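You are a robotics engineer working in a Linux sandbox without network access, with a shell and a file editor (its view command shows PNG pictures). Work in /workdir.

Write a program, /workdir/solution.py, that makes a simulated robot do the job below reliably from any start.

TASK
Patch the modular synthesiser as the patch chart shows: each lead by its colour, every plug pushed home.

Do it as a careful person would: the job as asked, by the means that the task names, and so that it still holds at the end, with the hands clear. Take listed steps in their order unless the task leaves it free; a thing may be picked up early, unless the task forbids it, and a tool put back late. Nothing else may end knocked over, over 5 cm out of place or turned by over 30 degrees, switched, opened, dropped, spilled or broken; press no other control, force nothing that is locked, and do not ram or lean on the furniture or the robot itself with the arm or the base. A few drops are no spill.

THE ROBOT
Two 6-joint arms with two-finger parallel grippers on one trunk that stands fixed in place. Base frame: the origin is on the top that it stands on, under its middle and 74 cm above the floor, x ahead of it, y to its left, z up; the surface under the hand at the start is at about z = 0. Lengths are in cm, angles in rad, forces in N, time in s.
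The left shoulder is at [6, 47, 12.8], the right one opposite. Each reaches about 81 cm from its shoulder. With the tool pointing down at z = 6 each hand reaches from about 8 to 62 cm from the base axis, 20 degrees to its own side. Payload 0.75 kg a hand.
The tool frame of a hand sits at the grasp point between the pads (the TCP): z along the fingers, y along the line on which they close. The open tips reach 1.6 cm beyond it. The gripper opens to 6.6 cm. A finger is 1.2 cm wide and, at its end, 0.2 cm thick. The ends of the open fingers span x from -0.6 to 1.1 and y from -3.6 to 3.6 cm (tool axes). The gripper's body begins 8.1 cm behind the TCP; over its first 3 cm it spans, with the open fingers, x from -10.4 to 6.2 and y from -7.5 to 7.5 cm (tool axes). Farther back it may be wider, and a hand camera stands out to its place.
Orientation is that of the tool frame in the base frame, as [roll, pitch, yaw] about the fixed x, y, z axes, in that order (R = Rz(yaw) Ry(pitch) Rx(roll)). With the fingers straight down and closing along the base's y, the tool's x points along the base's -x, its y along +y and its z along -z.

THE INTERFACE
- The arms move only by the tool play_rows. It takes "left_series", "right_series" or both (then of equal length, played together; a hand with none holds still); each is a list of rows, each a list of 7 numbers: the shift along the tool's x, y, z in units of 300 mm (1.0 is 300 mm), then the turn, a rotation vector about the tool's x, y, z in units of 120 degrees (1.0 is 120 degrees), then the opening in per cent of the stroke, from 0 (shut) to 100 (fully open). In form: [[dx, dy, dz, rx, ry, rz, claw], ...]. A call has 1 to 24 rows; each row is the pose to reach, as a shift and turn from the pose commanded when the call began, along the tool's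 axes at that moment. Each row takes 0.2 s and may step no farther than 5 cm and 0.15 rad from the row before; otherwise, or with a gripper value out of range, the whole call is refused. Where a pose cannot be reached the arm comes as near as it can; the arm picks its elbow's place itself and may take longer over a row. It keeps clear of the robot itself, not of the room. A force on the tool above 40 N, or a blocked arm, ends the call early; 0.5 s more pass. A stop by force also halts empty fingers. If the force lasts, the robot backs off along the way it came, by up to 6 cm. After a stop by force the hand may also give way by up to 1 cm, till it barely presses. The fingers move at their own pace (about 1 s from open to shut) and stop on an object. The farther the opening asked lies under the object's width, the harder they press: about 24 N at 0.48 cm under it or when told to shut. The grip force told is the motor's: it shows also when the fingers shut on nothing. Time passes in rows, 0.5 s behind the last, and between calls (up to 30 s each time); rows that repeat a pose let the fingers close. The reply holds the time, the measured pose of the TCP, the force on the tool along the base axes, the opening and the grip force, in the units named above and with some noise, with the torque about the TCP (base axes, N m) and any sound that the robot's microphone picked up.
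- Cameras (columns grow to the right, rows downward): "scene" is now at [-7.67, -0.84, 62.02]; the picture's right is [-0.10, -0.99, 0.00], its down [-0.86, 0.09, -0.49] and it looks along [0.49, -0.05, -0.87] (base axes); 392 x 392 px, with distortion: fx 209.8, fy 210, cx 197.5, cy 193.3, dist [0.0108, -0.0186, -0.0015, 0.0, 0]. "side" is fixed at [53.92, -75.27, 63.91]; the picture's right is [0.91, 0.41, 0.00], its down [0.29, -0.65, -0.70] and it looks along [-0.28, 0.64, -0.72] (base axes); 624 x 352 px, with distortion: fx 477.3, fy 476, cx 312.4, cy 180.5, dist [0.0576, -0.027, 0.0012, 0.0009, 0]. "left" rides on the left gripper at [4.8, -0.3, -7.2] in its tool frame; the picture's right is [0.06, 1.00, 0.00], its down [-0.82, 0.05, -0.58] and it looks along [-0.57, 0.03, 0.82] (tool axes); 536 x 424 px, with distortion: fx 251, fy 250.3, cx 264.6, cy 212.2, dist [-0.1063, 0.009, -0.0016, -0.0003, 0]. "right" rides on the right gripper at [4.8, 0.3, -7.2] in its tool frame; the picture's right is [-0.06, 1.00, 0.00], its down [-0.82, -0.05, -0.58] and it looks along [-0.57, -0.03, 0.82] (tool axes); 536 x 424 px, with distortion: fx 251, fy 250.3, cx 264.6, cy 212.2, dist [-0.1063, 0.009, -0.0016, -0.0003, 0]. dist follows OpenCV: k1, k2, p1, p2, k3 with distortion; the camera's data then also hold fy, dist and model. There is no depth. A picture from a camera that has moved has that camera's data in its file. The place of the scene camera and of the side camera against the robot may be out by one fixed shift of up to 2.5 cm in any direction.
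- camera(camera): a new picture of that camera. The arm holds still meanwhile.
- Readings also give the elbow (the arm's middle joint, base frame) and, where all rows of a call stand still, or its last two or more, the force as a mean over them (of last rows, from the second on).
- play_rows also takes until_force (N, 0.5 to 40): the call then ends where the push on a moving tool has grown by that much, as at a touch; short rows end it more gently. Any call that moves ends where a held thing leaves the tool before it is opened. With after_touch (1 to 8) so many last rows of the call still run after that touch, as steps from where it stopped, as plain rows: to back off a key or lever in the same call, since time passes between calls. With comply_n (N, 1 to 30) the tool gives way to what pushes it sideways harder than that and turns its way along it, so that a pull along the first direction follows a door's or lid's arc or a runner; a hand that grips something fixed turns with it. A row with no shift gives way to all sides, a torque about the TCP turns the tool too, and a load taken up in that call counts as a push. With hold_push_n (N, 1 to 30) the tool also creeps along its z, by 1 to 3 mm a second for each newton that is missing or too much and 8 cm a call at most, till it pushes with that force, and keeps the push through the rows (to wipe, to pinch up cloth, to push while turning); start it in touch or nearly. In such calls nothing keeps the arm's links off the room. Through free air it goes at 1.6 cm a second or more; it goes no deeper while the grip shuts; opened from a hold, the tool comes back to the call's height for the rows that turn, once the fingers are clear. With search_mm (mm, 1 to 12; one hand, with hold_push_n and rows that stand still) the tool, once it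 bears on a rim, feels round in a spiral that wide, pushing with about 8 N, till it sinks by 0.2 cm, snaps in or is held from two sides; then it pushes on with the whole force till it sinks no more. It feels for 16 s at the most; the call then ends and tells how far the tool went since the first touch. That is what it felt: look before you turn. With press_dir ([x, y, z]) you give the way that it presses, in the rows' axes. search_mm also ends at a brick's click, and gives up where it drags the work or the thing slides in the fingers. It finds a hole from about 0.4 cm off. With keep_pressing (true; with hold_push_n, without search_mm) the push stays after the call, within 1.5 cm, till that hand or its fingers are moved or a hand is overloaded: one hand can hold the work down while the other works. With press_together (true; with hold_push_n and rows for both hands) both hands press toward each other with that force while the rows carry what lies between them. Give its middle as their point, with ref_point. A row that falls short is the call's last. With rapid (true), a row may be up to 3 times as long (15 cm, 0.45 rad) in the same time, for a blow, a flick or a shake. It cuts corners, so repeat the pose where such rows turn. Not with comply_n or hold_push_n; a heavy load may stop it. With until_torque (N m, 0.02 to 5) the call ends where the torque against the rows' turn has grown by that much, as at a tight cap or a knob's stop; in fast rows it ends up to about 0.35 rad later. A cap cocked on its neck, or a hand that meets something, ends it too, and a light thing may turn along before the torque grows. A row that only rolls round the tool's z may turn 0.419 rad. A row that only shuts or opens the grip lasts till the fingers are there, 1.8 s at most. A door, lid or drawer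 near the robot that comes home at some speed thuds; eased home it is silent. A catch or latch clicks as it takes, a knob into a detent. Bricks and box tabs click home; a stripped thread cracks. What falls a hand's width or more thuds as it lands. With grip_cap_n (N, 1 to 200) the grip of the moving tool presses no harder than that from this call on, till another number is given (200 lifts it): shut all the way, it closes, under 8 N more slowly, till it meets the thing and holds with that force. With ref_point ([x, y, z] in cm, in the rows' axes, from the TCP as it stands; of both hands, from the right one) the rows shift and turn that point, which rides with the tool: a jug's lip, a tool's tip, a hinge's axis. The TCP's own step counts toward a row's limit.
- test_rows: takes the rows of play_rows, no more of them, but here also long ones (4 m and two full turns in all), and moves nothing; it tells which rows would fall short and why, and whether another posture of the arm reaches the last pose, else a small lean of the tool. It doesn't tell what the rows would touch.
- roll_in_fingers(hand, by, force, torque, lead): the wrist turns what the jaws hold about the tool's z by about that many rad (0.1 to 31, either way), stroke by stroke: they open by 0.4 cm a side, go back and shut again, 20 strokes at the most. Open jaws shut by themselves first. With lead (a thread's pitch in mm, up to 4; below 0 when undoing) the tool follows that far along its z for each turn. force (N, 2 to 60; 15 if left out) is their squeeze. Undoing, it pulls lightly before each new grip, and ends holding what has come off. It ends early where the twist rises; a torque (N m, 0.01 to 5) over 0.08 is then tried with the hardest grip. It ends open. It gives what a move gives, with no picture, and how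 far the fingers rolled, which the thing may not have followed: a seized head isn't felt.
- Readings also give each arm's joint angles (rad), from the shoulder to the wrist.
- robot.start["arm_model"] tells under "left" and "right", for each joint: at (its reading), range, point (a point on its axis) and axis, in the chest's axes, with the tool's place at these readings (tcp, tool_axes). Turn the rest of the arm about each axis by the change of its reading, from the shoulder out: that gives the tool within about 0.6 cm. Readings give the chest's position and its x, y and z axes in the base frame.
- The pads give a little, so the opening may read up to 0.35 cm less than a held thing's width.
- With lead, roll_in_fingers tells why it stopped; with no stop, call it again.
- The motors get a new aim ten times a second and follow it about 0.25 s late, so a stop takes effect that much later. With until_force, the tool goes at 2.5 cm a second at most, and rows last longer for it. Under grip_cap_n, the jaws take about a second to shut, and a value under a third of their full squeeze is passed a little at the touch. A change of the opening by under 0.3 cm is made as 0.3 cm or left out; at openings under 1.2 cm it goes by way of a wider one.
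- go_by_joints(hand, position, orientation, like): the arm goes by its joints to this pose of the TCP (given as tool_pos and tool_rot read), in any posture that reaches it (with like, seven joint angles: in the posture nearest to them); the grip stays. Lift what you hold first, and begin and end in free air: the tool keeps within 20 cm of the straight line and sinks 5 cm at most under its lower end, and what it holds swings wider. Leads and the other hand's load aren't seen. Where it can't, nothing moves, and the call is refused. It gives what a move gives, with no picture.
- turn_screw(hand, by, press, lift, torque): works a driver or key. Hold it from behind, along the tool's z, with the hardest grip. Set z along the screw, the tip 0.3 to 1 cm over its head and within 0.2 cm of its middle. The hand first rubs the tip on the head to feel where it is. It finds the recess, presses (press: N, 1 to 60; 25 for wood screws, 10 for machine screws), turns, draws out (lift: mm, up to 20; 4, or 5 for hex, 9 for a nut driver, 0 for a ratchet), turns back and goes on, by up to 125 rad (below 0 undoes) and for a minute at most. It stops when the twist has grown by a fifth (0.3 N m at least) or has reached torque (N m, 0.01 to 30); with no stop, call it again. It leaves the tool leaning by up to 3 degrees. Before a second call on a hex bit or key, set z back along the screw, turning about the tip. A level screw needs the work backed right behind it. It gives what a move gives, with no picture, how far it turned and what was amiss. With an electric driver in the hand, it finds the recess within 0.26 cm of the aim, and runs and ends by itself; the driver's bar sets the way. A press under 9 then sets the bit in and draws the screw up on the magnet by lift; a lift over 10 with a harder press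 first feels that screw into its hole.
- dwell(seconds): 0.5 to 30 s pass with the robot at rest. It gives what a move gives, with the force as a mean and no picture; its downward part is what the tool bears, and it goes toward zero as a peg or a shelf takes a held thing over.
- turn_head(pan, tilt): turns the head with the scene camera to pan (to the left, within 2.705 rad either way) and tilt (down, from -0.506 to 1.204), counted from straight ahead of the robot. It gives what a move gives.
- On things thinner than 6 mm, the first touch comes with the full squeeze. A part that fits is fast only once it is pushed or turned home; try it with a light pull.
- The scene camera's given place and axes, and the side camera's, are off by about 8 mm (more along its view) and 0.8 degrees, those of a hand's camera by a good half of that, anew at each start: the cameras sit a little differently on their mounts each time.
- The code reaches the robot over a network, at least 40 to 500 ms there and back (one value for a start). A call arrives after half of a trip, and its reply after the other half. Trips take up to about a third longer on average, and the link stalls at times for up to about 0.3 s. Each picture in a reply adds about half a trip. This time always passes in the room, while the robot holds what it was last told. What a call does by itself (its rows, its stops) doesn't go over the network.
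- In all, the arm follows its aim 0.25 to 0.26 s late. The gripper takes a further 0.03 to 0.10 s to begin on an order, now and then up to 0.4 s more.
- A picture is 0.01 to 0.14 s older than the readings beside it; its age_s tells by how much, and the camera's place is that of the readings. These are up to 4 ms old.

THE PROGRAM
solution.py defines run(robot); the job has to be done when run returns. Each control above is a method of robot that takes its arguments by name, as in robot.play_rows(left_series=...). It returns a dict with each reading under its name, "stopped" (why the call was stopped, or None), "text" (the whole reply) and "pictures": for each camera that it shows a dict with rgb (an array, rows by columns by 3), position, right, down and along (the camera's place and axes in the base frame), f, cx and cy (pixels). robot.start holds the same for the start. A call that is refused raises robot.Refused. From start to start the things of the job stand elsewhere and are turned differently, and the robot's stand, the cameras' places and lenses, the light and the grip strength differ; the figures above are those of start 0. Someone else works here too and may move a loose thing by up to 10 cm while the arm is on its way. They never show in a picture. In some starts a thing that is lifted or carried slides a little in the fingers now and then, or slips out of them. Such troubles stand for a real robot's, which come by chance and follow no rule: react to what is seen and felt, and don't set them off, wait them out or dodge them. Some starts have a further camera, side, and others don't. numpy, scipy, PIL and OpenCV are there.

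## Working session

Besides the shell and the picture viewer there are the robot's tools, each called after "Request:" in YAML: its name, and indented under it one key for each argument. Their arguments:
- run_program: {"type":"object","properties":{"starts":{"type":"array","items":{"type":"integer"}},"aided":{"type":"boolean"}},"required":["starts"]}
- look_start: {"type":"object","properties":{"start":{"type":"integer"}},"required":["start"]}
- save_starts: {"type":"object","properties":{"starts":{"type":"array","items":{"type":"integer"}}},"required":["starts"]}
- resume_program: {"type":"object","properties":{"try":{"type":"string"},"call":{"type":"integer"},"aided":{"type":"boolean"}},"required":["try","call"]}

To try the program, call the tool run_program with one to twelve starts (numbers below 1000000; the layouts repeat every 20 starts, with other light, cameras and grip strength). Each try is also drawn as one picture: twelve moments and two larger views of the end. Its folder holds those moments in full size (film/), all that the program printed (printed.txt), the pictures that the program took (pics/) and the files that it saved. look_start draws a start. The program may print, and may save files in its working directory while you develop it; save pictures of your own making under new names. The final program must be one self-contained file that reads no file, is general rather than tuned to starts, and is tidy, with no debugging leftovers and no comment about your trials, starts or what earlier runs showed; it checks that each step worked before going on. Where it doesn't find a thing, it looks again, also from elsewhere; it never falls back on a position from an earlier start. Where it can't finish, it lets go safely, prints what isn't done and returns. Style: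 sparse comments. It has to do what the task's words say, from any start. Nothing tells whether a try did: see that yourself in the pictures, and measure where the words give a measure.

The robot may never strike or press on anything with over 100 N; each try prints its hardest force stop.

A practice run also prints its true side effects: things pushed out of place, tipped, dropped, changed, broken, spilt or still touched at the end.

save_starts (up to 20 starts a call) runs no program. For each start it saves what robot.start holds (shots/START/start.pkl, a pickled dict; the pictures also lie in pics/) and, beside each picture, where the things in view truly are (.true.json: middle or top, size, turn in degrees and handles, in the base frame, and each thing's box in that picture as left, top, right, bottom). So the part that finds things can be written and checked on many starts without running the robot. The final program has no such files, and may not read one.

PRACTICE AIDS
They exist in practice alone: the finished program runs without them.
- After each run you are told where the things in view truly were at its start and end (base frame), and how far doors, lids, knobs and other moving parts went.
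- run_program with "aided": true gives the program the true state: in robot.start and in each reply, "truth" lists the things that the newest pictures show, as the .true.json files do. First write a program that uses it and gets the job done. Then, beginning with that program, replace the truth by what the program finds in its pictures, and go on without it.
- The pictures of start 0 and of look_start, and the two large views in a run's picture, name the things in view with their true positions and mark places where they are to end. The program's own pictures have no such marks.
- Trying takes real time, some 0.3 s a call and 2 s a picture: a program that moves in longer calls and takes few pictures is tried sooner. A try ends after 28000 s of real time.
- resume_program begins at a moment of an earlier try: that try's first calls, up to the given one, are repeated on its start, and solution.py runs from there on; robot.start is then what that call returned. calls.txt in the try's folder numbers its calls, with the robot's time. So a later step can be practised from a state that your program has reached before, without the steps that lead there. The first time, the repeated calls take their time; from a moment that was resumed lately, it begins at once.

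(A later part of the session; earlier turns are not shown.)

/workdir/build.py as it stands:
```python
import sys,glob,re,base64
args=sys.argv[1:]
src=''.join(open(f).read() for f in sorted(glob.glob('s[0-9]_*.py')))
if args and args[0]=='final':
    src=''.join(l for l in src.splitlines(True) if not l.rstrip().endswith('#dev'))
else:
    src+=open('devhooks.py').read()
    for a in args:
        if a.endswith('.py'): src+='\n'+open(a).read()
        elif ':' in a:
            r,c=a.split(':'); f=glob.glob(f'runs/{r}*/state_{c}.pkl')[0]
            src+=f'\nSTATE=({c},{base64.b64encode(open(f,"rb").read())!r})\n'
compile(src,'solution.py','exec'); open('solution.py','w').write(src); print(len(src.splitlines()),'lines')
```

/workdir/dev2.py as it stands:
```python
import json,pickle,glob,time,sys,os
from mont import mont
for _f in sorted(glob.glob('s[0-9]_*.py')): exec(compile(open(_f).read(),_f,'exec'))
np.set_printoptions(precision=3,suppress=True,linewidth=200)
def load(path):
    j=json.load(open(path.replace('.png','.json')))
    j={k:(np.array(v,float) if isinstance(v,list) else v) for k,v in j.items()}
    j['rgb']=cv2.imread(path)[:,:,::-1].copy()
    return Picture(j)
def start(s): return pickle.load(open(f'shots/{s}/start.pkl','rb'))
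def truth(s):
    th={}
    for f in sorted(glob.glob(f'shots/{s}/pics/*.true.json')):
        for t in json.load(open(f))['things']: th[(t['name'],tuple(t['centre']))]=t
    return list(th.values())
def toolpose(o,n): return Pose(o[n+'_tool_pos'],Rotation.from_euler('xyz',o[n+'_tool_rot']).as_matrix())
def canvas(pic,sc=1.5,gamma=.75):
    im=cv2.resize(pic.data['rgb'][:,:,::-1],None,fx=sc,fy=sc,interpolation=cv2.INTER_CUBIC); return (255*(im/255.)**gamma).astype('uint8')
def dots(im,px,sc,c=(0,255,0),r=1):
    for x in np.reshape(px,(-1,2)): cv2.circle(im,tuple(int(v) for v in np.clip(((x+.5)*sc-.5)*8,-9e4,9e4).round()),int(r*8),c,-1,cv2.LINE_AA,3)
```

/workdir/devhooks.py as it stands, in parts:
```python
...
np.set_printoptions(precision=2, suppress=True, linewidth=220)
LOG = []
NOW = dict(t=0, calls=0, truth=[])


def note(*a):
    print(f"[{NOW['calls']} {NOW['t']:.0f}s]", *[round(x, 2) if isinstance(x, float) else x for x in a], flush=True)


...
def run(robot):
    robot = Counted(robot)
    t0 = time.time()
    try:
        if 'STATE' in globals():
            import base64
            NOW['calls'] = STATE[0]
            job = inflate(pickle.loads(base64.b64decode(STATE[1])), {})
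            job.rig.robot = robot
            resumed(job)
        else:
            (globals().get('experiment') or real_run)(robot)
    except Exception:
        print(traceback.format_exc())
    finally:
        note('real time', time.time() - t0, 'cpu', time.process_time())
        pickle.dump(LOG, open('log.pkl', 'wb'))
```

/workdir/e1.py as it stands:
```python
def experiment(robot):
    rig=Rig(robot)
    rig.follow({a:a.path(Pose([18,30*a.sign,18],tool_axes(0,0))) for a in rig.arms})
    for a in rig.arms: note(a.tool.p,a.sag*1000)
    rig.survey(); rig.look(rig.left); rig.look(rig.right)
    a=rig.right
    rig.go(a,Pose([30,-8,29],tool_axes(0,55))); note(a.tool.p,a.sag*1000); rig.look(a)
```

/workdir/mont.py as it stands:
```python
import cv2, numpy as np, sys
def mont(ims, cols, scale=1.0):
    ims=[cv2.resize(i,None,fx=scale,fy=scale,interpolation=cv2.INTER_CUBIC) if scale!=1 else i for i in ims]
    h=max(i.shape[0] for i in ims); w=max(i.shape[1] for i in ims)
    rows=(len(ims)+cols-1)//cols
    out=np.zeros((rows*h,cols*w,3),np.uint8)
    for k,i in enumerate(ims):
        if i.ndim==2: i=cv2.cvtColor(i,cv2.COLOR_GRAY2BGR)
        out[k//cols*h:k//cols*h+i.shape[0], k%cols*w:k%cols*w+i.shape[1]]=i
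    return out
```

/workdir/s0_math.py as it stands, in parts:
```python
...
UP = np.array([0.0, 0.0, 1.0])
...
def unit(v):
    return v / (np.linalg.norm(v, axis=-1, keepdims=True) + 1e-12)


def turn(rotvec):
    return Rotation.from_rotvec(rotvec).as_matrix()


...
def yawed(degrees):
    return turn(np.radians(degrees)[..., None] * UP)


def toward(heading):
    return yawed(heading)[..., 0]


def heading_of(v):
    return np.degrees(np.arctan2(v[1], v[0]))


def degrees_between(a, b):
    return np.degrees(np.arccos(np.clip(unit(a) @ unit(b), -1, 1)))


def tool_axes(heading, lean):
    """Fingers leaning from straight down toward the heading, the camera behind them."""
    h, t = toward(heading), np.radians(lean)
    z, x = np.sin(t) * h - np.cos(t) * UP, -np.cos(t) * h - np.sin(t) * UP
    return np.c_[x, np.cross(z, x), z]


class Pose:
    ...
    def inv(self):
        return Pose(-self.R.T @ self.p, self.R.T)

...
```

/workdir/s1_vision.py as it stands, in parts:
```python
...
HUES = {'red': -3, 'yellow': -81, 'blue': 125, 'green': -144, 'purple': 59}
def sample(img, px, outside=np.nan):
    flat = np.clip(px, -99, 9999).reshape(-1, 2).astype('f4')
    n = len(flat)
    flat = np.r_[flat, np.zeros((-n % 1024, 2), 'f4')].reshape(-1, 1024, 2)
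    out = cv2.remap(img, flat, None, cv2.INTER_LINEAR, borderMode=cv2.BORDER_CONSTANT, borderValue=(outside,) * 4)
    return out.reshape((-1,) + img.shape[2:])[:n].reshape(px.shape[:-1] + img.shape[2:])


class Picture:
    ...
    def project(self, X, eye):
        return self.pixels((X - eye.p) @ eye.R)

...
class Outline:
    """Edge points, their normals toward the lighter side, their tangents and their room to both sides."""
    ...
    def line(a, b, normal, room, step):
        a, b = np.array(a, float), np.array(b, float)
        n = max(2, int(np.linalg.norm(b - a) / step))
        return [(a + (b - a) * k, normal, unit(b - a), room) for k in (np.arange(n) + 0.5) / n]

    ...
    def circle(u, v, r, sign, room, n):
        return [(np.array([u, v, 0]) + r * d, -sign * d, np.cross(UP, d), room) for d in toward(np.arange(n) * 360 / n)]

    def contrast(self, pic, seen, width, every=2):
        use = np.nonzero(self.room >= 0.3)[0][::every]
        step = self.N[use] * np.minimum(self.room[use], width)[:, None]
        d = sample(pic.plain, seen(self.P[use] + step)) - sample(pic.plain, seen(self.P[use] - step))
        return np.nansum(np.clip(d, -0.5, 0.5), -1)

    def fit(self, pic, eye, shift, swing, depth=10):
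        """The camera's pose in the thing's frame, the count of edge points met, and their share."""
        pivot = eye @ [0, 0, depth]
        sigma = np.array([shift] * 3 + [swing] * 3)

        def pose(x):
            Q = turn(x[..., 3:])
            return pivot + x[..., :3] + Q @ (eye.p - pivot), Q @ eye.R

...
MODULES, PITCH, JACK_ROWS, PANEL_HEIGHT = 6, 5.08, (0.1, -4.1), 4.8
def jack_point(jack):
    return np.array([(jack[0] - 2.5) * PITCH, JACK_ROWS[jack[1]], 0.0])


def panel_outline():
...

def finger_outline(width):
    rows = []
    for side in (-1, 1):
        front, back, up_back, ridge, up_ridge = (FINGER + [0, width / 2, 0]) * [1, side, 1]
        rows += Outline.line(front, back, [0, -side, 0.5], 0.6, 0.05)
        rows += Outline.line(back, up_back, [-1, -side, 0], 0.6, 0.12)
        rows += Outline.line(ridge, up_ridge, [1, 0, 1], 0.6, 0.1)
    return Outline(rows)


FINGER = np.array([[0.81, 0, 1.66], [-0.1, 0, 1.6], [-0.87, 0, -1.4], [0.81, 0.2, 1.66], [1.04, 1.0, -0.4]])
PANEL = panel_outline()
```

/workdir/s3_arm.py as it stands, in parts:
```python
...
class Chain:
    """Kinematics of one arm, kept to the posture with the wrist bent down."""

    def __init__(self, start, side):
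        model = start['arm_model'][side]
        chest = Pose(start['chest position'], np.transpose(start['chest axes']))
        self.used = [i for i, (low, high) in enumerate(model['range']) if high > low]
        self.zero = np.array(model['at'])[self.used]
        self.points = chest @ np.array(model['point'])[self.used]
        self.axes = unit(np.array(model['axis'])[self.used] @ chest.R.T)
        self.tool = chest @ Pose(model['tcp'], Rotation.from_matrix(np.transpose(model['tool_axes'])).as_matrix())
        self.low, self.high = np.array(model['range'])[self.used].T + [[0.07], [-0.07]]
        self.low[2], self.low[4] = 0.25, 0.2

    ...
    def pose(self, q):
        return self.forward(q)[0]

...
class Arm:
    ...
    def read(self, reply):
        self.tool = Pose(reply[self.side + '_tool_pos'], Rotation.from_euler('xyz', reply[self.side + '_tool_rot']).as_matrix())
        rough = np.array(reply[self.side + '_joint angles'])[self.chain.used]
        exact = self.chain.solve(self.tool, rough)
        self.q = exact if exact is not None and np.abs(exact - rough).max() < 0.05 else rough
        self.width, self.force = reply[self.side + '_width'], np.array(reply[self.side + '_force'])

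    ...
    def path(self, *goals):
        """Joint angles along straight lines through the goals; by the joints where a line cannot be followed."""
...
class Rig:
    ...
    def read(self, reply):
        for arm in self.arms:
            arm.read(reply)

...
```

View /workdir/v/a.png

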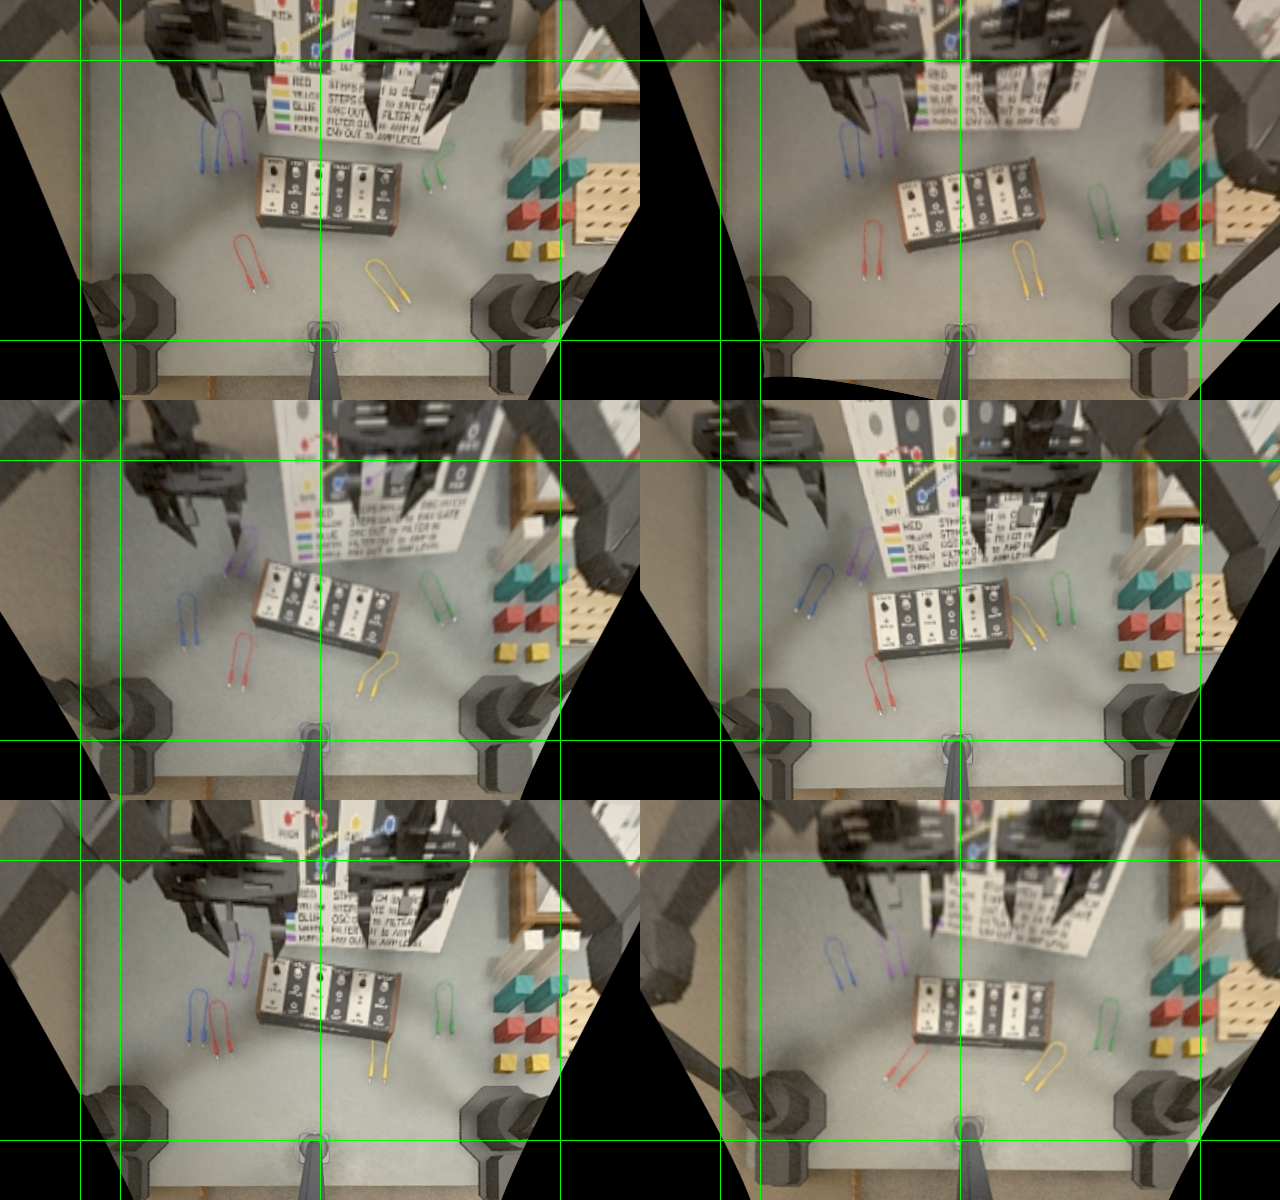

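```bash
cd /workdir && python3 - <<'E'
s=open('s3_arm.py').read()
s=s.replace('''kept to the posture with the wrist bent down."""''','''with the wrist bent down and the upper arm never leaning far back, toward a wall."""''')
s=s.replace("self.low[2], self.low[4] = 0.25, 0.2","self.low[[1, 2, 4]] = -0.2, 0.25, 0.2")
open('s3_arm.py','w').write(s)
s=open('devhooks.py').read()
s=s.replace("for x in a], flush=True)","for x in a], file=NOTES, flush=True)").replace("LOG = []\n","LOG = []\nNOTES = open('notes.txt', 'w')\n")
s=s.replace("        print(traceback.format_exc())","        note(traceback.format_exc())\n        print(traceback.format_exc().splitlines()[-1])")
open('devhooks.py','w').write(s)
E
sed -i 's/\[18,30\*a.sign,18\]/[37,38*a.sign,26]/' e1.py && python3 build.py e1.py && python3 - <<'E'
import os; os.chdir('/workdir')
exec(open('dev2.py').read())
L=Arm(start(0),'left'); print(L.path(Pose([37,38,26],tool_axes(0,0)))[[0,-1]])
E
```

```text
628 lines
[[ 0.897  0.229  1.262  0.     1.666  0.89 ]
 [ 0.283 -0.117  1.598  0.     1.661  0.282]]
```

Request:
run_program:
  starts: [30,32,36,39]
  aided: true

```text
start 30: the program ran to its end; ended at 9 s after 6 calls; force stops 0; side effects: none; picture: runs/006_start30/film.png
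truly, at the start (base frame, cm): red synth lead middle [19.5, 20.1, 0.3]; red plug middle [11.5, 19.7, 0.5], turned 106.0 degrees; red plug middle [12.5, 16.3, 0.5], turned 106.0 degrees; yellow synth lead middle [34.5, -15.9, 0.3]; yellow plug middle [27.1, -18.6, 0.5], turned 123.0 degrees; yellow plug middle [29.1, -21.6, 0.5], turned 123.0 degrees; blue synth lead middle [43.3, 34.2, 0.2]; blue plug middle [37.3, 39.4, 0.5], turned 62.0 degrees; blue plug middle [35.6, 36.2, 0.5], turned 62.0 degrees; green synth lead middle [40.3, -26.8, 0.2]; green plug middle [32.5, -25.8, 0.5], turned 96.0 degrees; green plug middle [32.9, -29.4, 0.5], turned 96.0 degrees; purple synth lead middle [52.3, 22.3, 0.2]; purple plug middle [45.7, 26.6, 0.5], turned 70.0 degrees; purple plug middle [44.5, 23.2, 0.5], turned 70.0 degrees; modular synthesiser middle [31.2, 3.6, 3.1], turned -85.0 degrees
truly, at the end (base frame, cm): red synth lead middle [19.5, 20.1, 0.3]; red plug middle [11.5, 19.7, 0.5], turned 106.0 degrees; red plug middle [12.5, 16.3, 0.5], turned 106.0 degrees; yellow synth lead middle [34.5, -15.9, 0.3]; yellow plug middle [27.1, -18.6, 0.5], turned 123.0 degrees; yellow plug middle [29.1, -21.6, 0.5], turned 123.0 degrees; blue synth lead middle [43.3, 34.2, 0.2]; blue plug middle [37.3, 39.4, 0.5], turned 62.0 degrees; blue plug middle [35.6, 36.2, 0.5], turned 62.0 degrees; green synth lead middle [40.3, -26.8, 0.2]; green plug middle [32.5, -25.8, 0.5], turned 96.0 degrees; green plug middle [32.9, -29.4, 0.5], turned 96.0 degrees; purple synth lead middle [52.3, 22.3, 0.2]; purple plug middle [45.7, 26.6, 0.5], turned 70.0 degrees; purple plug middle [44.5, 23.2, 0.5], turned 70.0 degrees; modular synthesiser middle [31.2, 3.6, 3.1], turned -85.0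 degrees

start 32: the program ran to its end; ended at 10 s after 6 calls; force stops 0; side effects: none; picture: runs/006_start32/film.png
truly, at the start (base frame, cm): red synth lead middle [33.9, 18.3, 0.2]; red plug middle [26.6, 21.4, 0.5], turned 80.0 degrees; red plug middle [26.0, 17.9, 0.5], turned 80.0 degrees; yellow synth lead middle [18.6, -19.3, 0.2]; yellow plug middle [10.7, -21.0, 0.5], turned 129.0 degrees; yellow plug middle [13.0, -23.8, 0.5], turned 129.0 degrees; blue synth lead middle [51.2, 31.4, 0.2]; blue plug middle [43.3, 31.3, 0.5], turned 104.0 degrees; blue plug middle [44.1, 27.8, 0.5], turned 104.0 degrees; green synth lead middle [35.1, -29.9, 0.2]; green plug middle [27.3, -28.8, 0.5], turned 95.0 degrees; green plug middle [27.6, -32.4, 0.5], turned 95.0 degrees; purple synth lead middle [56.2, 16.7, 0.2]; purple plug middle [49.5, 20.9, 0.5], turned 71.0 degrees; purple plug middle [48.3, 17.5, 0.5], turned 71.0 degrees; modular synthesiser middle [30.6, -2.9, 3.1], turned -113.0 degrees
truly, at the end (base frame, cm): red synth lead middle [33.9, 18.3, 0.2]; red plug middle [26.6, 21.4, 0.5], turned 80.0 degrees; red plug middle [26.0, 17.9, 0.5], turned 80.0 degrees; yellow synth lead middle [18.6, -19.3, 0.2]; yellow plug middle [10.7, -21.0, 0.5], turned 129.0 degrees; yellow plug middle [13.0, -23.8, 0.5], turned 129.0 degrees; blue synth lead middle [51.2, 31.4, 0.2]; blue plug middle [43.3, 31.3, 0.5], turned 104.0 degrees; blue plug middle [44.1, 27.8, 0.5], turned 104.0 degrees; green synth lead middle [35.1, -29.9, 0.2]; green plug middle [27.3, -28.8, 0.5], turned 95.0 degrees; green plug middle [27.6, -32.4, 0.5], turned 95.0 degrees; purple synth lead middle [56.2, 16.7, 0.2]; purple plug middle [49.5,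 20.9, 0.5], turned 71.0 degrees; purple plug middle [48.3, 17.5, 0.5], turned 71.0 degrees; modular synthesiser middle [30.6, -2.9, 3.1], turned -113.0 degrees

start 36: the program ran to its end; ended at 9 s after 6 calls; force stops 0; side effects: none; picture: runs/006_start36/film.png
truly, at the start (base frame, cm): red synth lead middle [28.6, 19.1, 0.2]; red plug middle [21.9, 23.3, 0.5], turned 71.0 degrees; red plug middle [20.7, 19.9, 0.5], turned 71.0 degrees; yellow synth lead middle [23.6, -17.9, 0.2]; yellow plug middle [15.8, -15.7, 0.5], turned 103.0 degrees; yellow plug middle [16.6, -19.2, 0.5], turned 103.0 degrees; blue synth lead middle [47.6, 26.0, 0.2]; blue plug middle [40.4, 28.9, 0.5], turned 77.0 degrees; blue plug middle [39.6, 25.4, 0.5], turned 77.0 degrees; green synth lead middle [32.0, -32.1, 0.2]; green plug middle [24.5, -29.5, 0.5], turned 84.0 degrees; green plug middle [24.2, -33.1, 0.5], turned 84.0 degrees; purple synth lead middle [54.4, 21.0, 0.2]; purple plug middle [46.8, 23.4, 0.5], turned 85.0 degrees; purple plug middle [46.5, 19.8, 0.5], turned 85.0 degrees; modular synthesiser middle [34.7, -2.4, 3.1], turned -114.0 degrees
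truly, at the end (base frame, cm): red synth lead middle [28.6, 19.1, 0.2]; red plug middle [21.9, 23.3, 0.5], turned 71.0 degrees; red plug middle [20.7, 19.9, 0.5], turned 71.0 degrees; yellow synth lead middle [23.6, -17.9, 0.2]; yellow plug middle [15.8, -15.7, 0.5], turned 103.0 degrees; yellow plug middle [16.6, -19.2, 0.5], turned 103.0 degrees; blue synth lead middle [47.6, 26.0, 0.2]; blue plug middle [40.4, 28.9, 0.5], turned 77.0 degrees; blue plug middle [39.6, 25.4, 0.5], turned 77.0 degrees; green synth lead middle [32.0, -32.1, 0.2]; green plug middle [24.5, -29.5, 0.5], turned 84.0 degrees; green plug middle [24.2, -33.1, 0.5], turned 84.0 degrees; purple synth lead middle [54.4, 21.0, 0.2]; purple plug middle [46.8, 23.4, 0.5], turned 85.0 degrees; purple plug middle [46.5, 19.8, 0.5], turned 85.0 degrees; modular synthesiser middle [34.7, -2.4, 3.1], turned -114.0 degrees

start 39: the program ran to its end; ended at 8 s after 6 calls; force stops 0; side effects: none; picture: runs/006_start39/film.png
truly, at the start (base frame, cm): red synth lead middle [15.8, 16.5, 0.2]; red plug middle [8.4, 13.6, 0.5], turned 124.0 degrees; red plug middle [10.4, 10.7, 0.5], turned 124.0 degrees; yellow synth lead middle [41.7, -24.4, 0.2]; yellow plug middle [33.8, -25.0, 0.5], turned 107.0 degrees; yellow plug middle [34.9, -28.4, 0.5], turned 109.0 degrees; blue synth lead middle [38.5, 23.1, 0.2]; blue plug middle [33.2, 29.0, 0.5], turned 55.0 degrees; blue plug middle [31.2, 26.0, 0.5], turned 55.0 degrees; green synth lead middle [50.4, -25.1, 2.2]; green plug middle [43.2, -23.2, 0.5], turned 99.0 degrees; green plug middle [43.5, -28.8, 0.5], turned 111.0 degrees; purple synth lead middle [52.7, 16.9, 0.2]; purple plug middle [47.3, 22.7, 0.5],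 turned 56.0 degrees; purple plug middle [45.3, 19.7, 0.5], turned 56.0 degrees; modular synthesiser middle [36.0, -2.7, 3.1], turned -87.0 degrees
truly, at the end (base frame, cm): red synth lead middle [15.8, 16.5, 0.2]; red plug middle [8.4, 13.6, 0.5], turned 124.0 degrees; red plug middle [10.4, 10.7, 0.5], turned 124.0 degrees; yellow plug middle [33.8, -25.0, 0.5], turned 107.0 degrees; blue synth lead middle [38.5, 23.1, 0.2]; blue plug middle [33.2, 29.0, 0.5], turned 55.0 degrees; blue plug middle [31.2, 26.0, 0.5], turned 55.0 degrees; green synth lead middle [50.4, -25.1, 2.2]; purple synth lead middle [52.7, 16.9, 0.2]; purple plug middle [47.3, 22.7, 0.5], turned 56.0 degrees; purple plug middle [45.3, 19.7, 0.5], turned 56.0 degrees; modular synthesiser middle [36.0, -2.7, 3.1], turned -87.0 degrees; patch chart middle [60.6, -7.7, 13.3], turned -88.0 degrees
```

```bash
cd /workdir; cat runs/006*/notes.txt; python3 - <<'E'
from mont import *; import glob
ims=[]
for r in sorted(glob.glob('runs/006*')):
    f=sorted(glob.glob(r+'/pics/*.png')); f=[x for x in f if '000_' not in x]
    a=cv2.imread(f[0]); ims.append(cv2.resize(a,None,fx=2,fy=2,interpolation=cv2.INTER_CUBIC)[60:484,124:660]); ims.append(cv2.imread(f[1])); ims.append(cv2.imread(f[3]))
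cv2.imwrite('v/a.png',mont(ims,3))
E
```

```text
[1 3s] [37.05 38.12 25.82] [ 4.06 -4.    0.7  -2.7  -2.8   5.97]
[1 3s] [ 36.85 -38.11  25.56] [ 5.48  0.54 -9.45 -6.92  3.36  5.86]
[5 8s] [29.73 -7.8  29.32] [-0.21  1.16 -6.91 -1.74  1.86 -2.76]
[6 8s] real time 10.71 cpu 0.48
[1 3s] [36.89 37.95 25.81] [ 1.47 -3.54 -0.03 -4.75 -5.06  0.77]
[1 3s] [ 37.12 -37.99  25.2 ] [  5.34 -10.32  -4.94  -7.97   1.28   8.04]
[5 9s] [29.78 -7.85 29.72] [ 0.26 -6.88  0.87 -2.14 -0.6   6.34]
[6 9s] real time 11.93 cpu 0.5
[1 3s] [36.6  38.23 25.67] [  6.57   5.   -12.06  -7.22   0.33   8.09]
[1 3s] [ 37.07 -37.93  25.02] [  4.26 -10.22  -8.68  -8.36   3.79   4.57]
[5 8s] [29.92 -7.87 29.86] [ 1.25 -6.81 -0.16 -2.84  2.13 -1.53]
[6 8s] real time 10.85 cpu 0.5
[1 3s] [36.94 37.92 26.05] [ 1.83 -0.36  1.38 -5.8  -2.5   4.04]
[1 3s] [ 36.96 -38.18  25.66] [ 8.01 -1.13 -5.65 -8.06  1.53  6.95]
[5 8s] [29.67 -7.7  29.31] [ 1.12 -0.25 -4.28 -1.77  2.63  2.51]
[6 8s] real time 10.7 cpu 0.52
```

View /workdir/v/a.png

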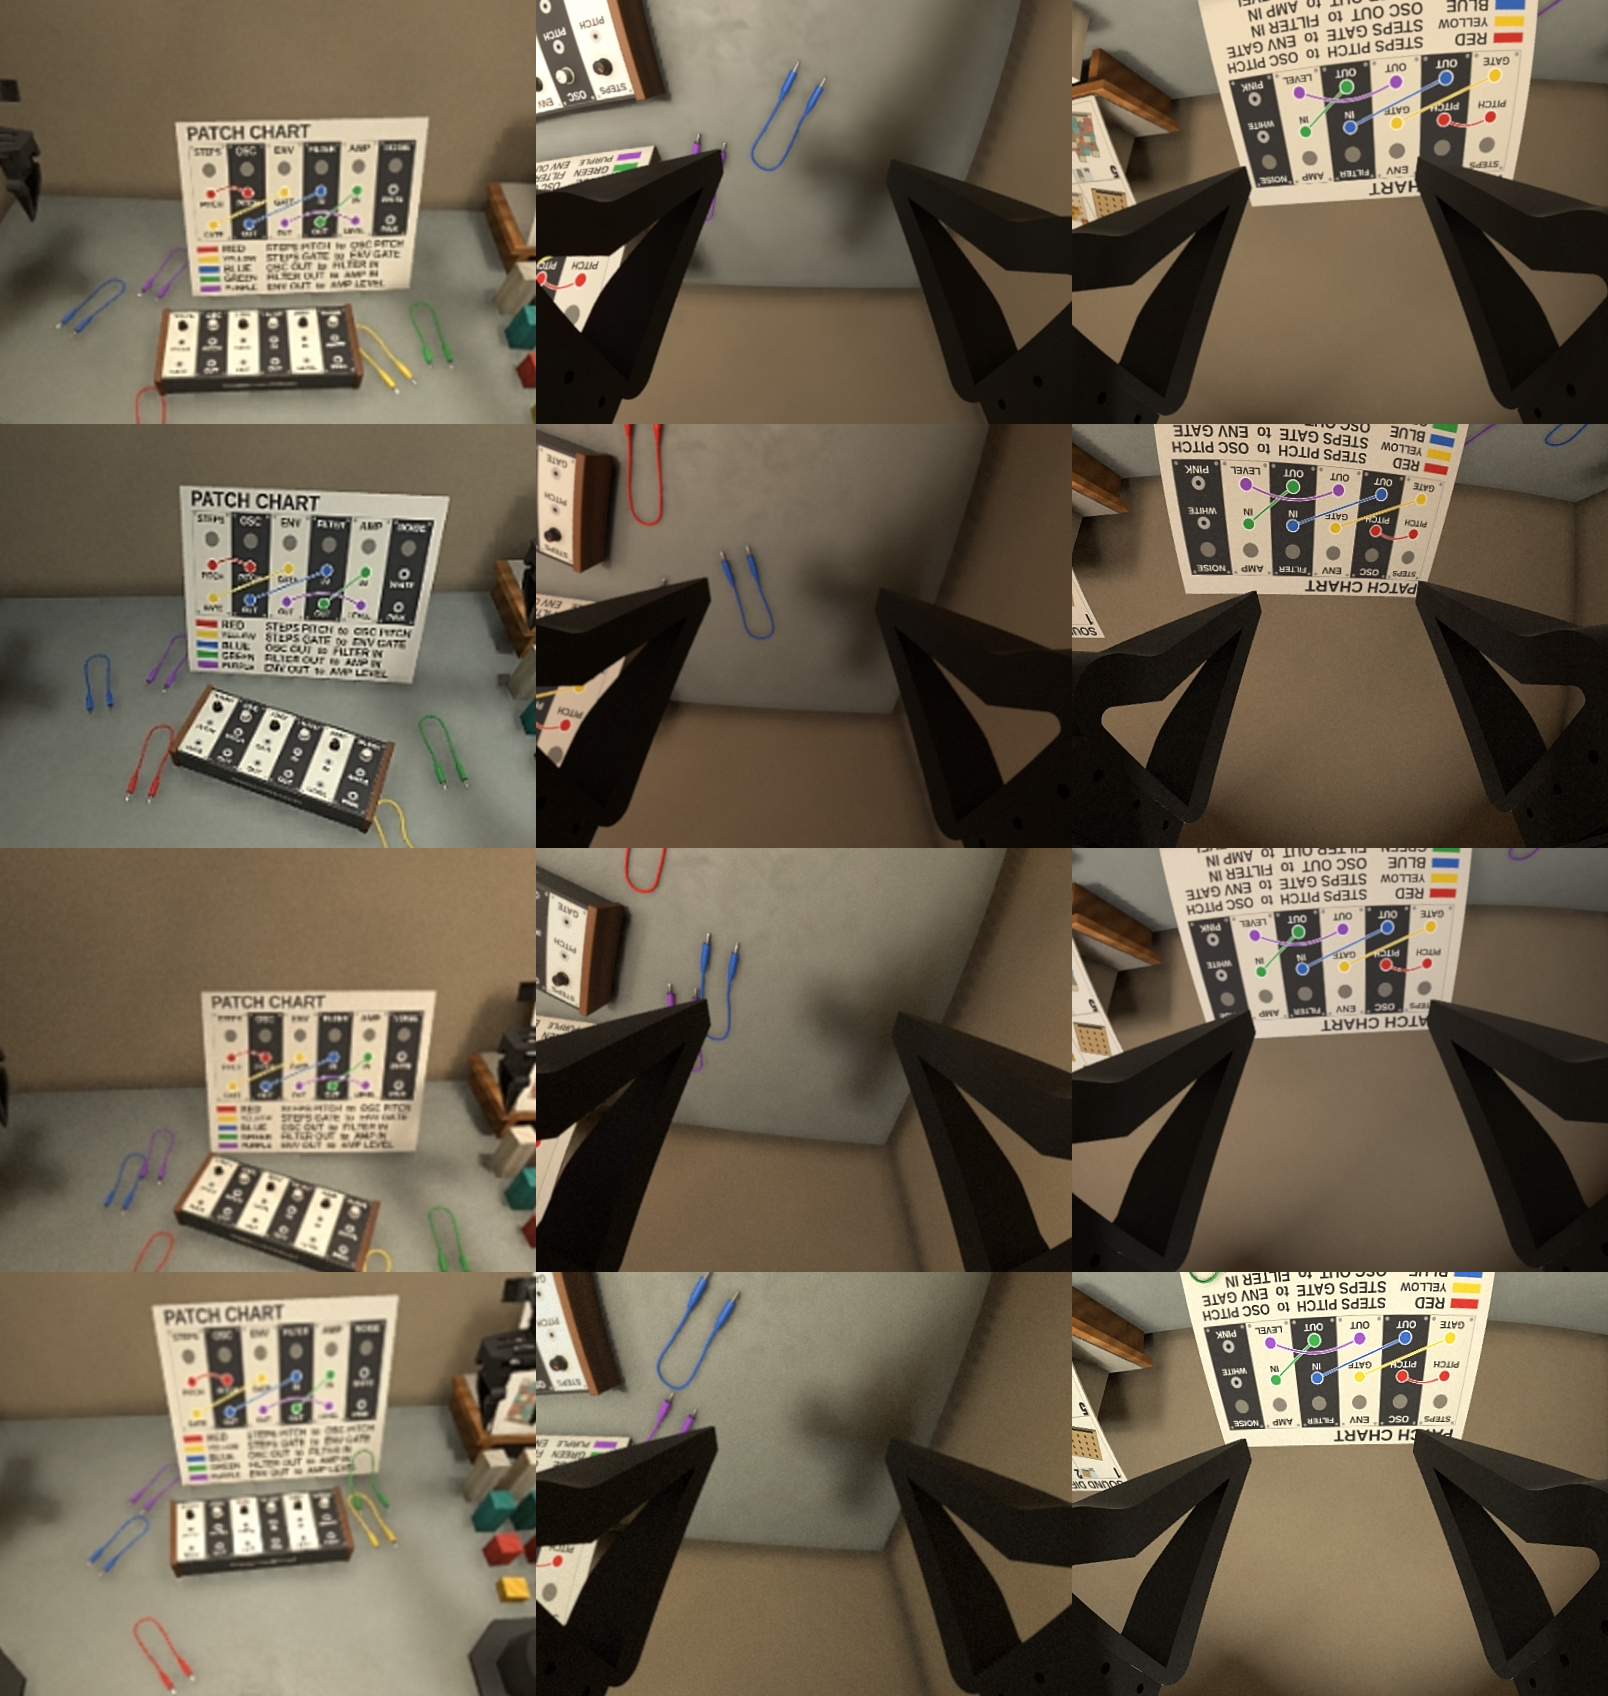

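```bash
cd /workdir && cat > t8.py <<'E'
exec(open('dev2.py').read())
from scipy.optimize import least_squares
pic=load(glob.glob('runs/006_start32/pics/00[1-9]_scene.png')[0]); hand=load(sorted(glob.glob('runs/006_start32/pics/*_right.png'))[-1])
px=(np.array([[181,486],[449,497],[413,684],[188,670]])+[124,60-424]+.5)/2-.5
def chart(x): return Pose([x[0],x[1],0],yawed(x[2])@turn([np.radians(90-x[3]),0,0]))
def f(x): return (pic.project(chart(x)@np.array([[-21,x[4],0],[21,x[4],0],[21,0,0],[-21,0,0]]),Pose(pic.pose.p+[0,0,x[5]],pic.pose.R))-px).ravel()
r=least_squares(f,[50,-8,-95,27,29.7,0]); print(r.x,r.fun); C=chart(r.x)
U,V=np.meshgrid(np.arange(-23,23,1/20),np.arange(32,-2,-1/20)); P=np.stack([U,V,0*U],-1)
a=sample(pic.data['rgb'].astype('f4'),pic.project(C@P,Pose(pic.pose.p+[0,0,r.x[5]],pic.pose.R)),0)
b=sample(hand.data['rgb'].astype('f4'),hand.project(C@P,hand.pose),0)
W=np.eye(3,dtype='f4'); g=lambda i:cv2.GaussianBlur(i.mean(2),(0,0),7)
m=np.zeros(U.shape,'u1'); m[80:480]=1
_,W=cv2.findTransformECC(g(a)[:480],g(b)[:480],W,cv2.MOTION_HOMOGRAPHY,(3,300,1e-6),m[:480],5)
b=cv2.warpPerspective(b,W,U.shape[::-1],flags=cv2.INTER_LINEAR+cv2.WARP_INVERSE_MAP)
ims=[i[...,::-1].clip(0,255).astype('u1').copy() for i in (a,b)]
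cv2.imwrite('v/a.png',mont(ims,2))
E
python3 t8.py
```

```text
[ 46.727  -6.793 -96.041  33.021  29.791  -0.109] [-0.094 -0.214 -0.1    0.196  0.111 -0.044  0.118  0.061]
```

View /workdir/v/a.png

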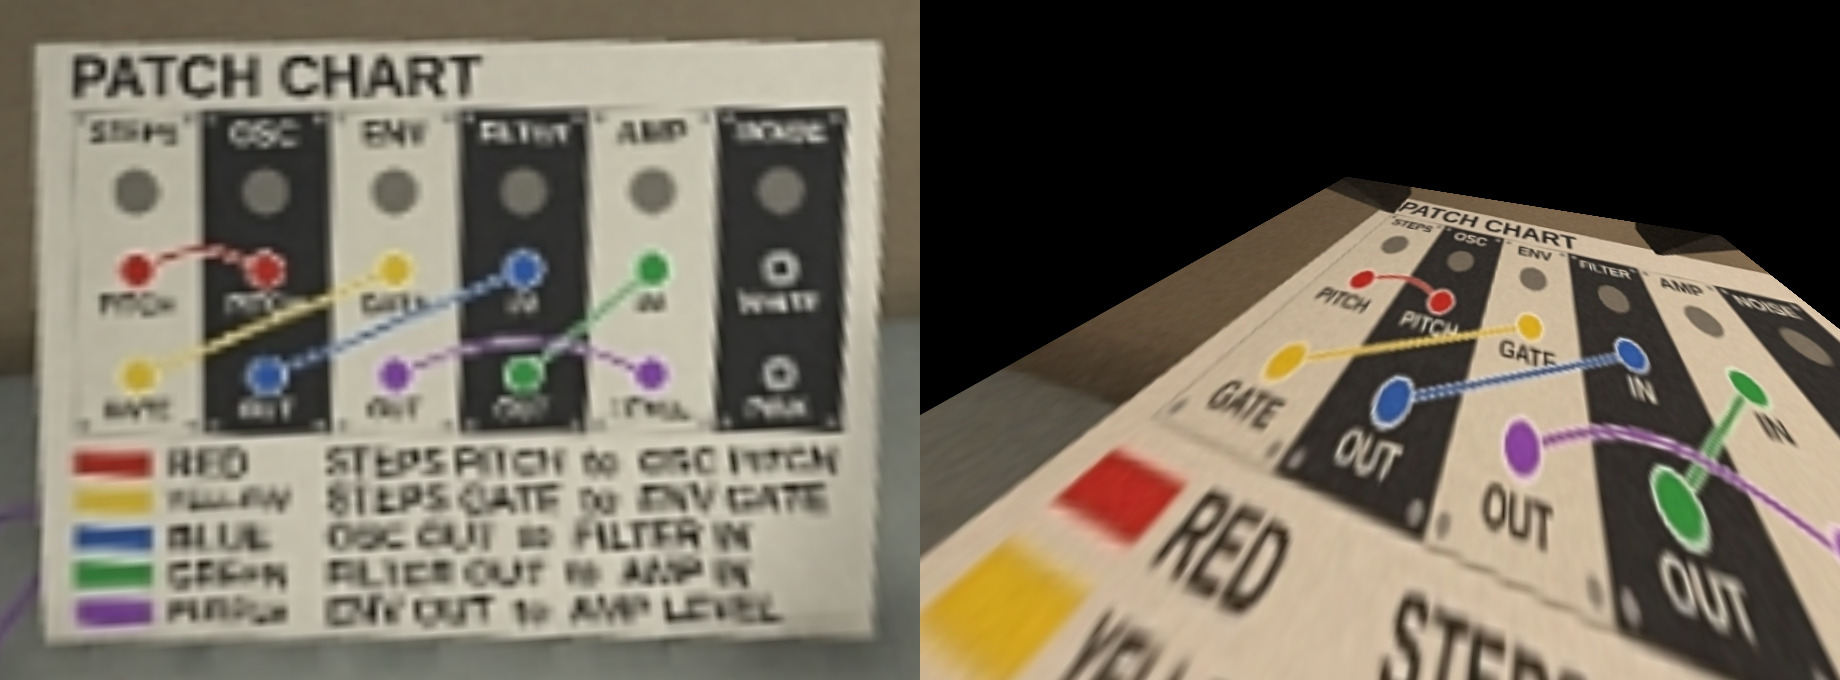

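```bash
cd /workdir && python3 - <<'E'
s=open('s1_vision.py').read()
s=s.replace('''    def fit(self, pic, eye, shift, swing, depth=10):''','''    def search(self, pic, xs, ys, z, headings, tilt=np.eye(3)):
        """The best of a grid of standing places."""
        places = np.stack(np.meshgrid(xs, ys, z), -1).reshape(-1, 1, 3)
        turns = yawed(headings) @ tilt
        scores = [self.contrast(pic, lambda P: pic.project(P @ R.T + places, pic.pose), 1.2, 4) for R in turns]
        i, j = np.unravel_index(np.argmax(scores), np.shape(scores))
        return Pose(places[j, 0], turns[i])

    def fit(self, pic, eye, shift, swing, depth=10):''')
s=s.replace('''def finger_outline(width):''','''SHEET = np.array([[-21, 0, 0], [21, 0, 0], [21, 29.7, 0], [-21, 29.7, 0]])
SHEET_TILT = turn([np.radians(59), 0, 0])


def on_chart(point):
    """Where the chart draws a point of the panel."""
    return 1.266 * np.array(point) + [0, 18.47, 0]


def chart_outline():
    rows = []
    for a, b in zip(SHEET, np.roll(SHEET, -1, 0)):
        rows += Outline.line(a, b, np.cross(UP, unit(b - a)), 1.0, 0.8)
    for i in range(MODULES):
        u = (i - 2.5) * PITCH
        rows += Outline.circle(*on_chart([u, 3.2, 0])[:2], 1.1, 1 if i % 2 else -1, 0.6, 12)
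        for side in (-1, 1) if i % 2 else ():
            edge = u + side * PITCH / 2
            rows += Outline.line(on_chart([edge, -6.2, 0]), on_chart([edge, 6.2, 0]), [side, 0, 0], 1.2, 0.5)
            rows += Outline.line(on_chart([u - 2, side * 6.35, 0]), on_chart([u + 2, side * 6.35, 0]), [0, side, 0], 0.6, 0.4)
    return Outline(rows)


def finger_outline(width):''')
s=s.replace("PANEL = panel_outline()\n",'''PANEL, CHART = panel_outline(), chart_outline()


def read_chart(pic, eye):
    """The leads in the legend's order, each with its two jacks; None unless all five are plain to see."""
    dot = np.r_[np.zeros((1, 3)), 0.4 * toward(np.arange(0, 360, 45))]

    def colour_at(point):
        shares = {colour: sample(pic.mask(colour), pic.project(point + dot, eye), 0).mean() for colour in HUES}
        best = max(shares, key=shares.get)
        return best if shares[best] > 0.5 else None

    marks = {(i, row): colour_at(on_chart(jack_point((i, row)))) for i in range(MODULES) for row in (0, 1)}
    legend = [colour_at(np.array([-17.3, 8.8 - 1.84 * k, 0])) for k in range(len(HUES))]
    order = legend if set(legend) == set(HUES) else HUES
    patch = {colour: [jack for jack in marks if marks[jack] == colour] for colour in order}
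    return patch if all(len(jacks) == 2 for jacks in patch.values()) else None


def lead_places(pic, colour, chart):
    """Places on the table where the picture shows thin things of the colour, the likeliest first."""
    mask = pic.mask(colour).copy()
    cv2.fillConvexPoly(mask, pic.project(chart @ SHEET, pic.pose).round().astype('i4'), 0)
    grid = np.stack(np.meshgrid(np.arange(-8, 72, 1 / 3), np.arange(-56, 56, 1 / 3), 0.5), -1)[:, :, 0]
    top = sample(mask, pic.project(grid, pic.pose), 0)
    bulky = cv2.morphologyEx((top > 0.3).astype('u1'), cv2.MORPH_OPEN, np.ones((8, 8)))
    top[cv2.dilate(bulky, np.ones((13, 13))) > 0] *= 0.02
    heat = cv2.GaussianBlur(top, (0, 0), 5) * np.where(np.abs(grid[..., 1]) < 45, 1, 0.2)
    places = []
    while heat.max() > 0.015 and len(places) < 3:
        places.append(grid[np.unravel_index(heat.argmax(), heat.shape)])
        heat[np.linalg.norm(grid - places[-1], axis=2) < 9] = 0
    return places
''')
open('s1_vision.py','w').write(s)
E
cat > t9.py <<'E'
exec(open('dev2.py').read())
def levelled(pic,eye):
    R=yawed(heading_of((pic.pose.R@eye.R.T)[:,0])); return Pose(np.r_[(pic.pose.p-R@eye.p)[:2],PANEL_HEIGHT],R)
for s in range(20):
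    st=start(s); T=truth(s); ts=[t for t in T if 'modular' in t['name']][0]
    pic=Picture(st['pictures']['scene']); t=time.time()
    g=PANEL.search(pic,np.arange(15,56),np.arange(-20,21),PANEL_HEIGHT,np.arange(-140,-39,4))
    e,n,fr=PANEL.fit(pic,g.inv()@pic.pose,1.2,.015,60); P=pic.pose@e.inv()
    out=f"{s} {n} {fr:.2f} {(P.p-[*ts['centre'][:2],4.8]).round(1)} {heading_of(P.R[:,0])-ts['yaw']:.1f} |"
    g=Pose(np.r_[P.p[:2],4.8],yawed(heading_of(P.R[:,0])))
    for h in ('left','right'):
        hp=Picture(st['pictures'][h]); e,n,fr=PANEL.fit(hp,g.inv()@hp.pose,1.6,.045,25); W=levelled(hp,e)
        out+=f" {n} {fr:.2f} {(W.p[:2]-ts['centre'][:2]).round(1)} {heading_of(W.R[:,0])-ts['yaw']:.1f} |"
    ch=CHART.search(pic,np.arange(36,68,1.5),np.arange(-26,26,1.5),0,np.arange(-125,-54,5),SHEET_TILT)
    for c in HUES:
        pl=lead_places(pic,c,ch); tp=np.mean([t['centre'] for t in T if t['name']==c+' plug'],0)
        out+=' '+c[0]+','.join(f'{np.linalg.norm(p-tp):.0f}' for p in pl)
    print(out,round(time.time()-t,1))
for r in sorted(glob.glob('runs/006*')):
    pic=load(glob.glob(r+'/pics/00[1-9]_scene.png')[0]); hand=load(sorted(glob.glob(r+'/pics/*_right.png'))[-1])
    ch=CHART.search(pic,np.arange(36,68,1.5),np.arange(-26,26,1.5),0,np.arange(-125,-54,5),SHEET_TILT)
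    e,n,fr=CHART.fit(pic,ch.inv()@pic.pose,1.5,.05,75); C=pic.pose@e.inv(); print(n,round(fr,2),C.p,degrees_between(C.R[:,1],UP),read_chart(pic,e))
    e,n,fr=CHART.fit(hand,C.inv()@hand.pose,2,.06,35); C=hand.pose@e.inv(); print(n,round(fr,2),C.p,degrees_between(C.R[:,1],UP),read_chart(hand,e)==read_chart(pic,e) or read_chart(hand,e) is not None)
E
python3 t9.py
```

```text
0 224 0.91 [ 1.6 -0.8 -0.6] 0.4 | 312 0.88 [-0.8 -1.1] 0.8 | 498 0.98 [-1.7 -0.5] 3.9 | r2,12 y3,59,29 b2 g1 p2,11 0.9
1 240 0.98 [-1.6 -0.2 -1.2] -1.0 | 356 0.92 [-2.4  1. ] -6.0 | 580 0.95 [ 0.4 -0.3] -1.3 | r2,33,60 y2,76,49 b1 g2 p2 0.9
2 220 0.90 [-0.2 -0.7  0.5] 0.6 | 454 0.80 [0.2 0.4] 2.4 | 315 0.58 [-0.9  0.8] 4.1 | r2 y2,79,69 b2 g2 p1 0.9
3 234 0.96 [-0.9 -0.4  1.1] 0.2 | 489 0.87 [0.3 0.7] -2.7 | 472 0.89 [0.2 0.1] -1.6 | r1,55,11 y2,35,70 b1 g1 p1 0.8
4 245 1.00 [-1.7  1.  -1.6] 0.3 | 586 0.95 [-2.2 -0.4] -5.7 | 575 0.92 [-0.2  0.9] -0.6 | r1 y84,2,70 b2 g3 p3 0.7
5 214 0.87 [ 2.2 -1.   0.1] -1.1 | 496 0.92 [0.4 0.4] 1.9 | 524 0.84 [-1.1  0.1] 6.1 | r3 y64,3,56 b4,13 g3 p4 0.8
6 240 0.98 [ 0.2 -1.4  0.1] -0.2 | 483 0.93 [-1.3 -0.2] -2.5 | 421 0.72 [0.7 0.6] -0.6 | r2 y3,78,69 b1 g1 p0 0.9
7 211 0.86 [-0.7  1.6 -0.4] 0.8 | 472 0.93 [0.3 0.2] 1.5 | 464 0.90 [-0.9 -0.1] -0.5 | r0,59 y0,70,9 b1 g2 p1 0.8
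8 235 0.96 [-2.4  1.7  0.3] -0.5 | 562 0.92 [-0.4 -0.2] -1.7 | 562 0.90 [0.8 0.2] -2.4 | r4,11 y2,83 b2 g4 p2,7 0.8
9 237 0.97 [-0.6  1.2 -1.1] -1.9 | 534 0.89 [0.1 0.2] 2.0 | 431 0.71 [-1.  -0.5] 1.3 | r1,61 y3,42,75 b2 g2,7,20 p1 0.8
10 245 1.00 [-3.   1.  -0.2] 0.8 | 290 0.95 [ 1. -1.] 2.6 | 393 0.69 [-0.2  0.4] -0.8 | r3,63 y2,36,43 b3 g3 p3 0.9
11 189 0.77 [ 0.   1.5 -0.9] 1.3 | 391 0.65 [-1.5 -1.2] -3.7 | 560 0.88 [-0.6 -0.7] 0.6 | r2,68 y68,1,51 b0 g3 p3 0.8
12 239 0.98 [-1.2 -0.9 -0.1] 0.4 | 497 0.90 [ 0.8 -0. ] 1.0 | 427 0.72 [ 0.3 -1.1] -5.0 | r0,49,10 y1,86,61 b2 g1 p1 0.9
13 243 0.99 [-2.7  1.5 -0.8] -1.0 | 323 0.63 [0.3 2. ] 3.7 | 407 0.65 [-0.4  1.6] -0.0 | r3,44,37 y3,67,60 b2 g3 p3 0.8
14 240 0.98 [-0.7 -0.9 -2.1] -1.2 | 357 0.72 [-1.9 -0.6] -0.9 | 307 0.62 [-0.6  0.8] 2.2 | r1,9,67 y1,41,52 b2 g2 p4 1.0
15 237 0.97 [-1.8  1.  -0.5] -1.4 | 461 0.86 [ 0.  -0.2] 0.1 | 463 0.76 [0.4 0.2] -2.3 | r2 y81,2,76 b3 g3 p1 0.8
16 222 0.91 [ 0.8  0.2 -1. ] 1.0 | 542 0.93 [-1.  -0.1] -1.9 | 471 0.77 [-0.5  0.3] 0.3 | r1 y2,11,77 b2 g2 p1 0.8
17 185 0.76 [ 0.7 -2.  -0.1] 0.4 | 352 0.60 [-1.  -0.2] -2.0 | 399 0.95 [-0.2 -0.1] 0.9 | r4,59 y3,54,68 b3 g3 p4 0.8
18 217 0.89 [ 1.2  1.  -0.5] 0.0 | 375 0.98 [-1.1  0.6] -2.1 | 607 0.97 [-0.8  0.2] 1.7 | r2,72 y3,48,38 b2 g3 p1 0.8
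19 236 0.96 [-0.7  0.3 -0.2] 1.4 | 323 0.63 [-0.2 -0.1] -1.5 | 591 0.96 [-0.4  0.1] -0.9 | r1,61 y2,70,74 b2 g4 p1 0.8
469 0.93 [48.559 -2.643  0.41 ] 30.15377337002639 {'red': [(0, 0), (1, 0)], 'yellow': [(0, 1), (2, 0)], 'blue': [(1, 1), (3, 0)], 'green': [(3, 1), (4, 0)], 'purple': [(2, 1), (4, 1)]}
327 0.73 [46.958 -3.736  1.628] 27.8282334362613 True
473 0.95 [47.101 -6.815 -0.155] 30.974964185251515 {'red': [(0, 0), (1, 0)], 'yellow': [(0, 1), (2, 0)], 'blue': [(1, 1), (3, 0)], 'green': [(3, 1), (4, 0)], 'purple': [(2, 1), (4, 1)]}
384 0.87 [48.383 -8.101 -1.743] 34.18172054893034 True
465 0.92 [ 49.65  -11.914   0.607] 30.692943500754232 None
346 0.77 [49.862 -9.342  0.167] 30.612610847776292 True
459 0.91 [49.596 -6.38   0.903] 30.376559397109204 None
391 0.88 [48.227 -7.023 -1.739] 33.91578240790986 True
```

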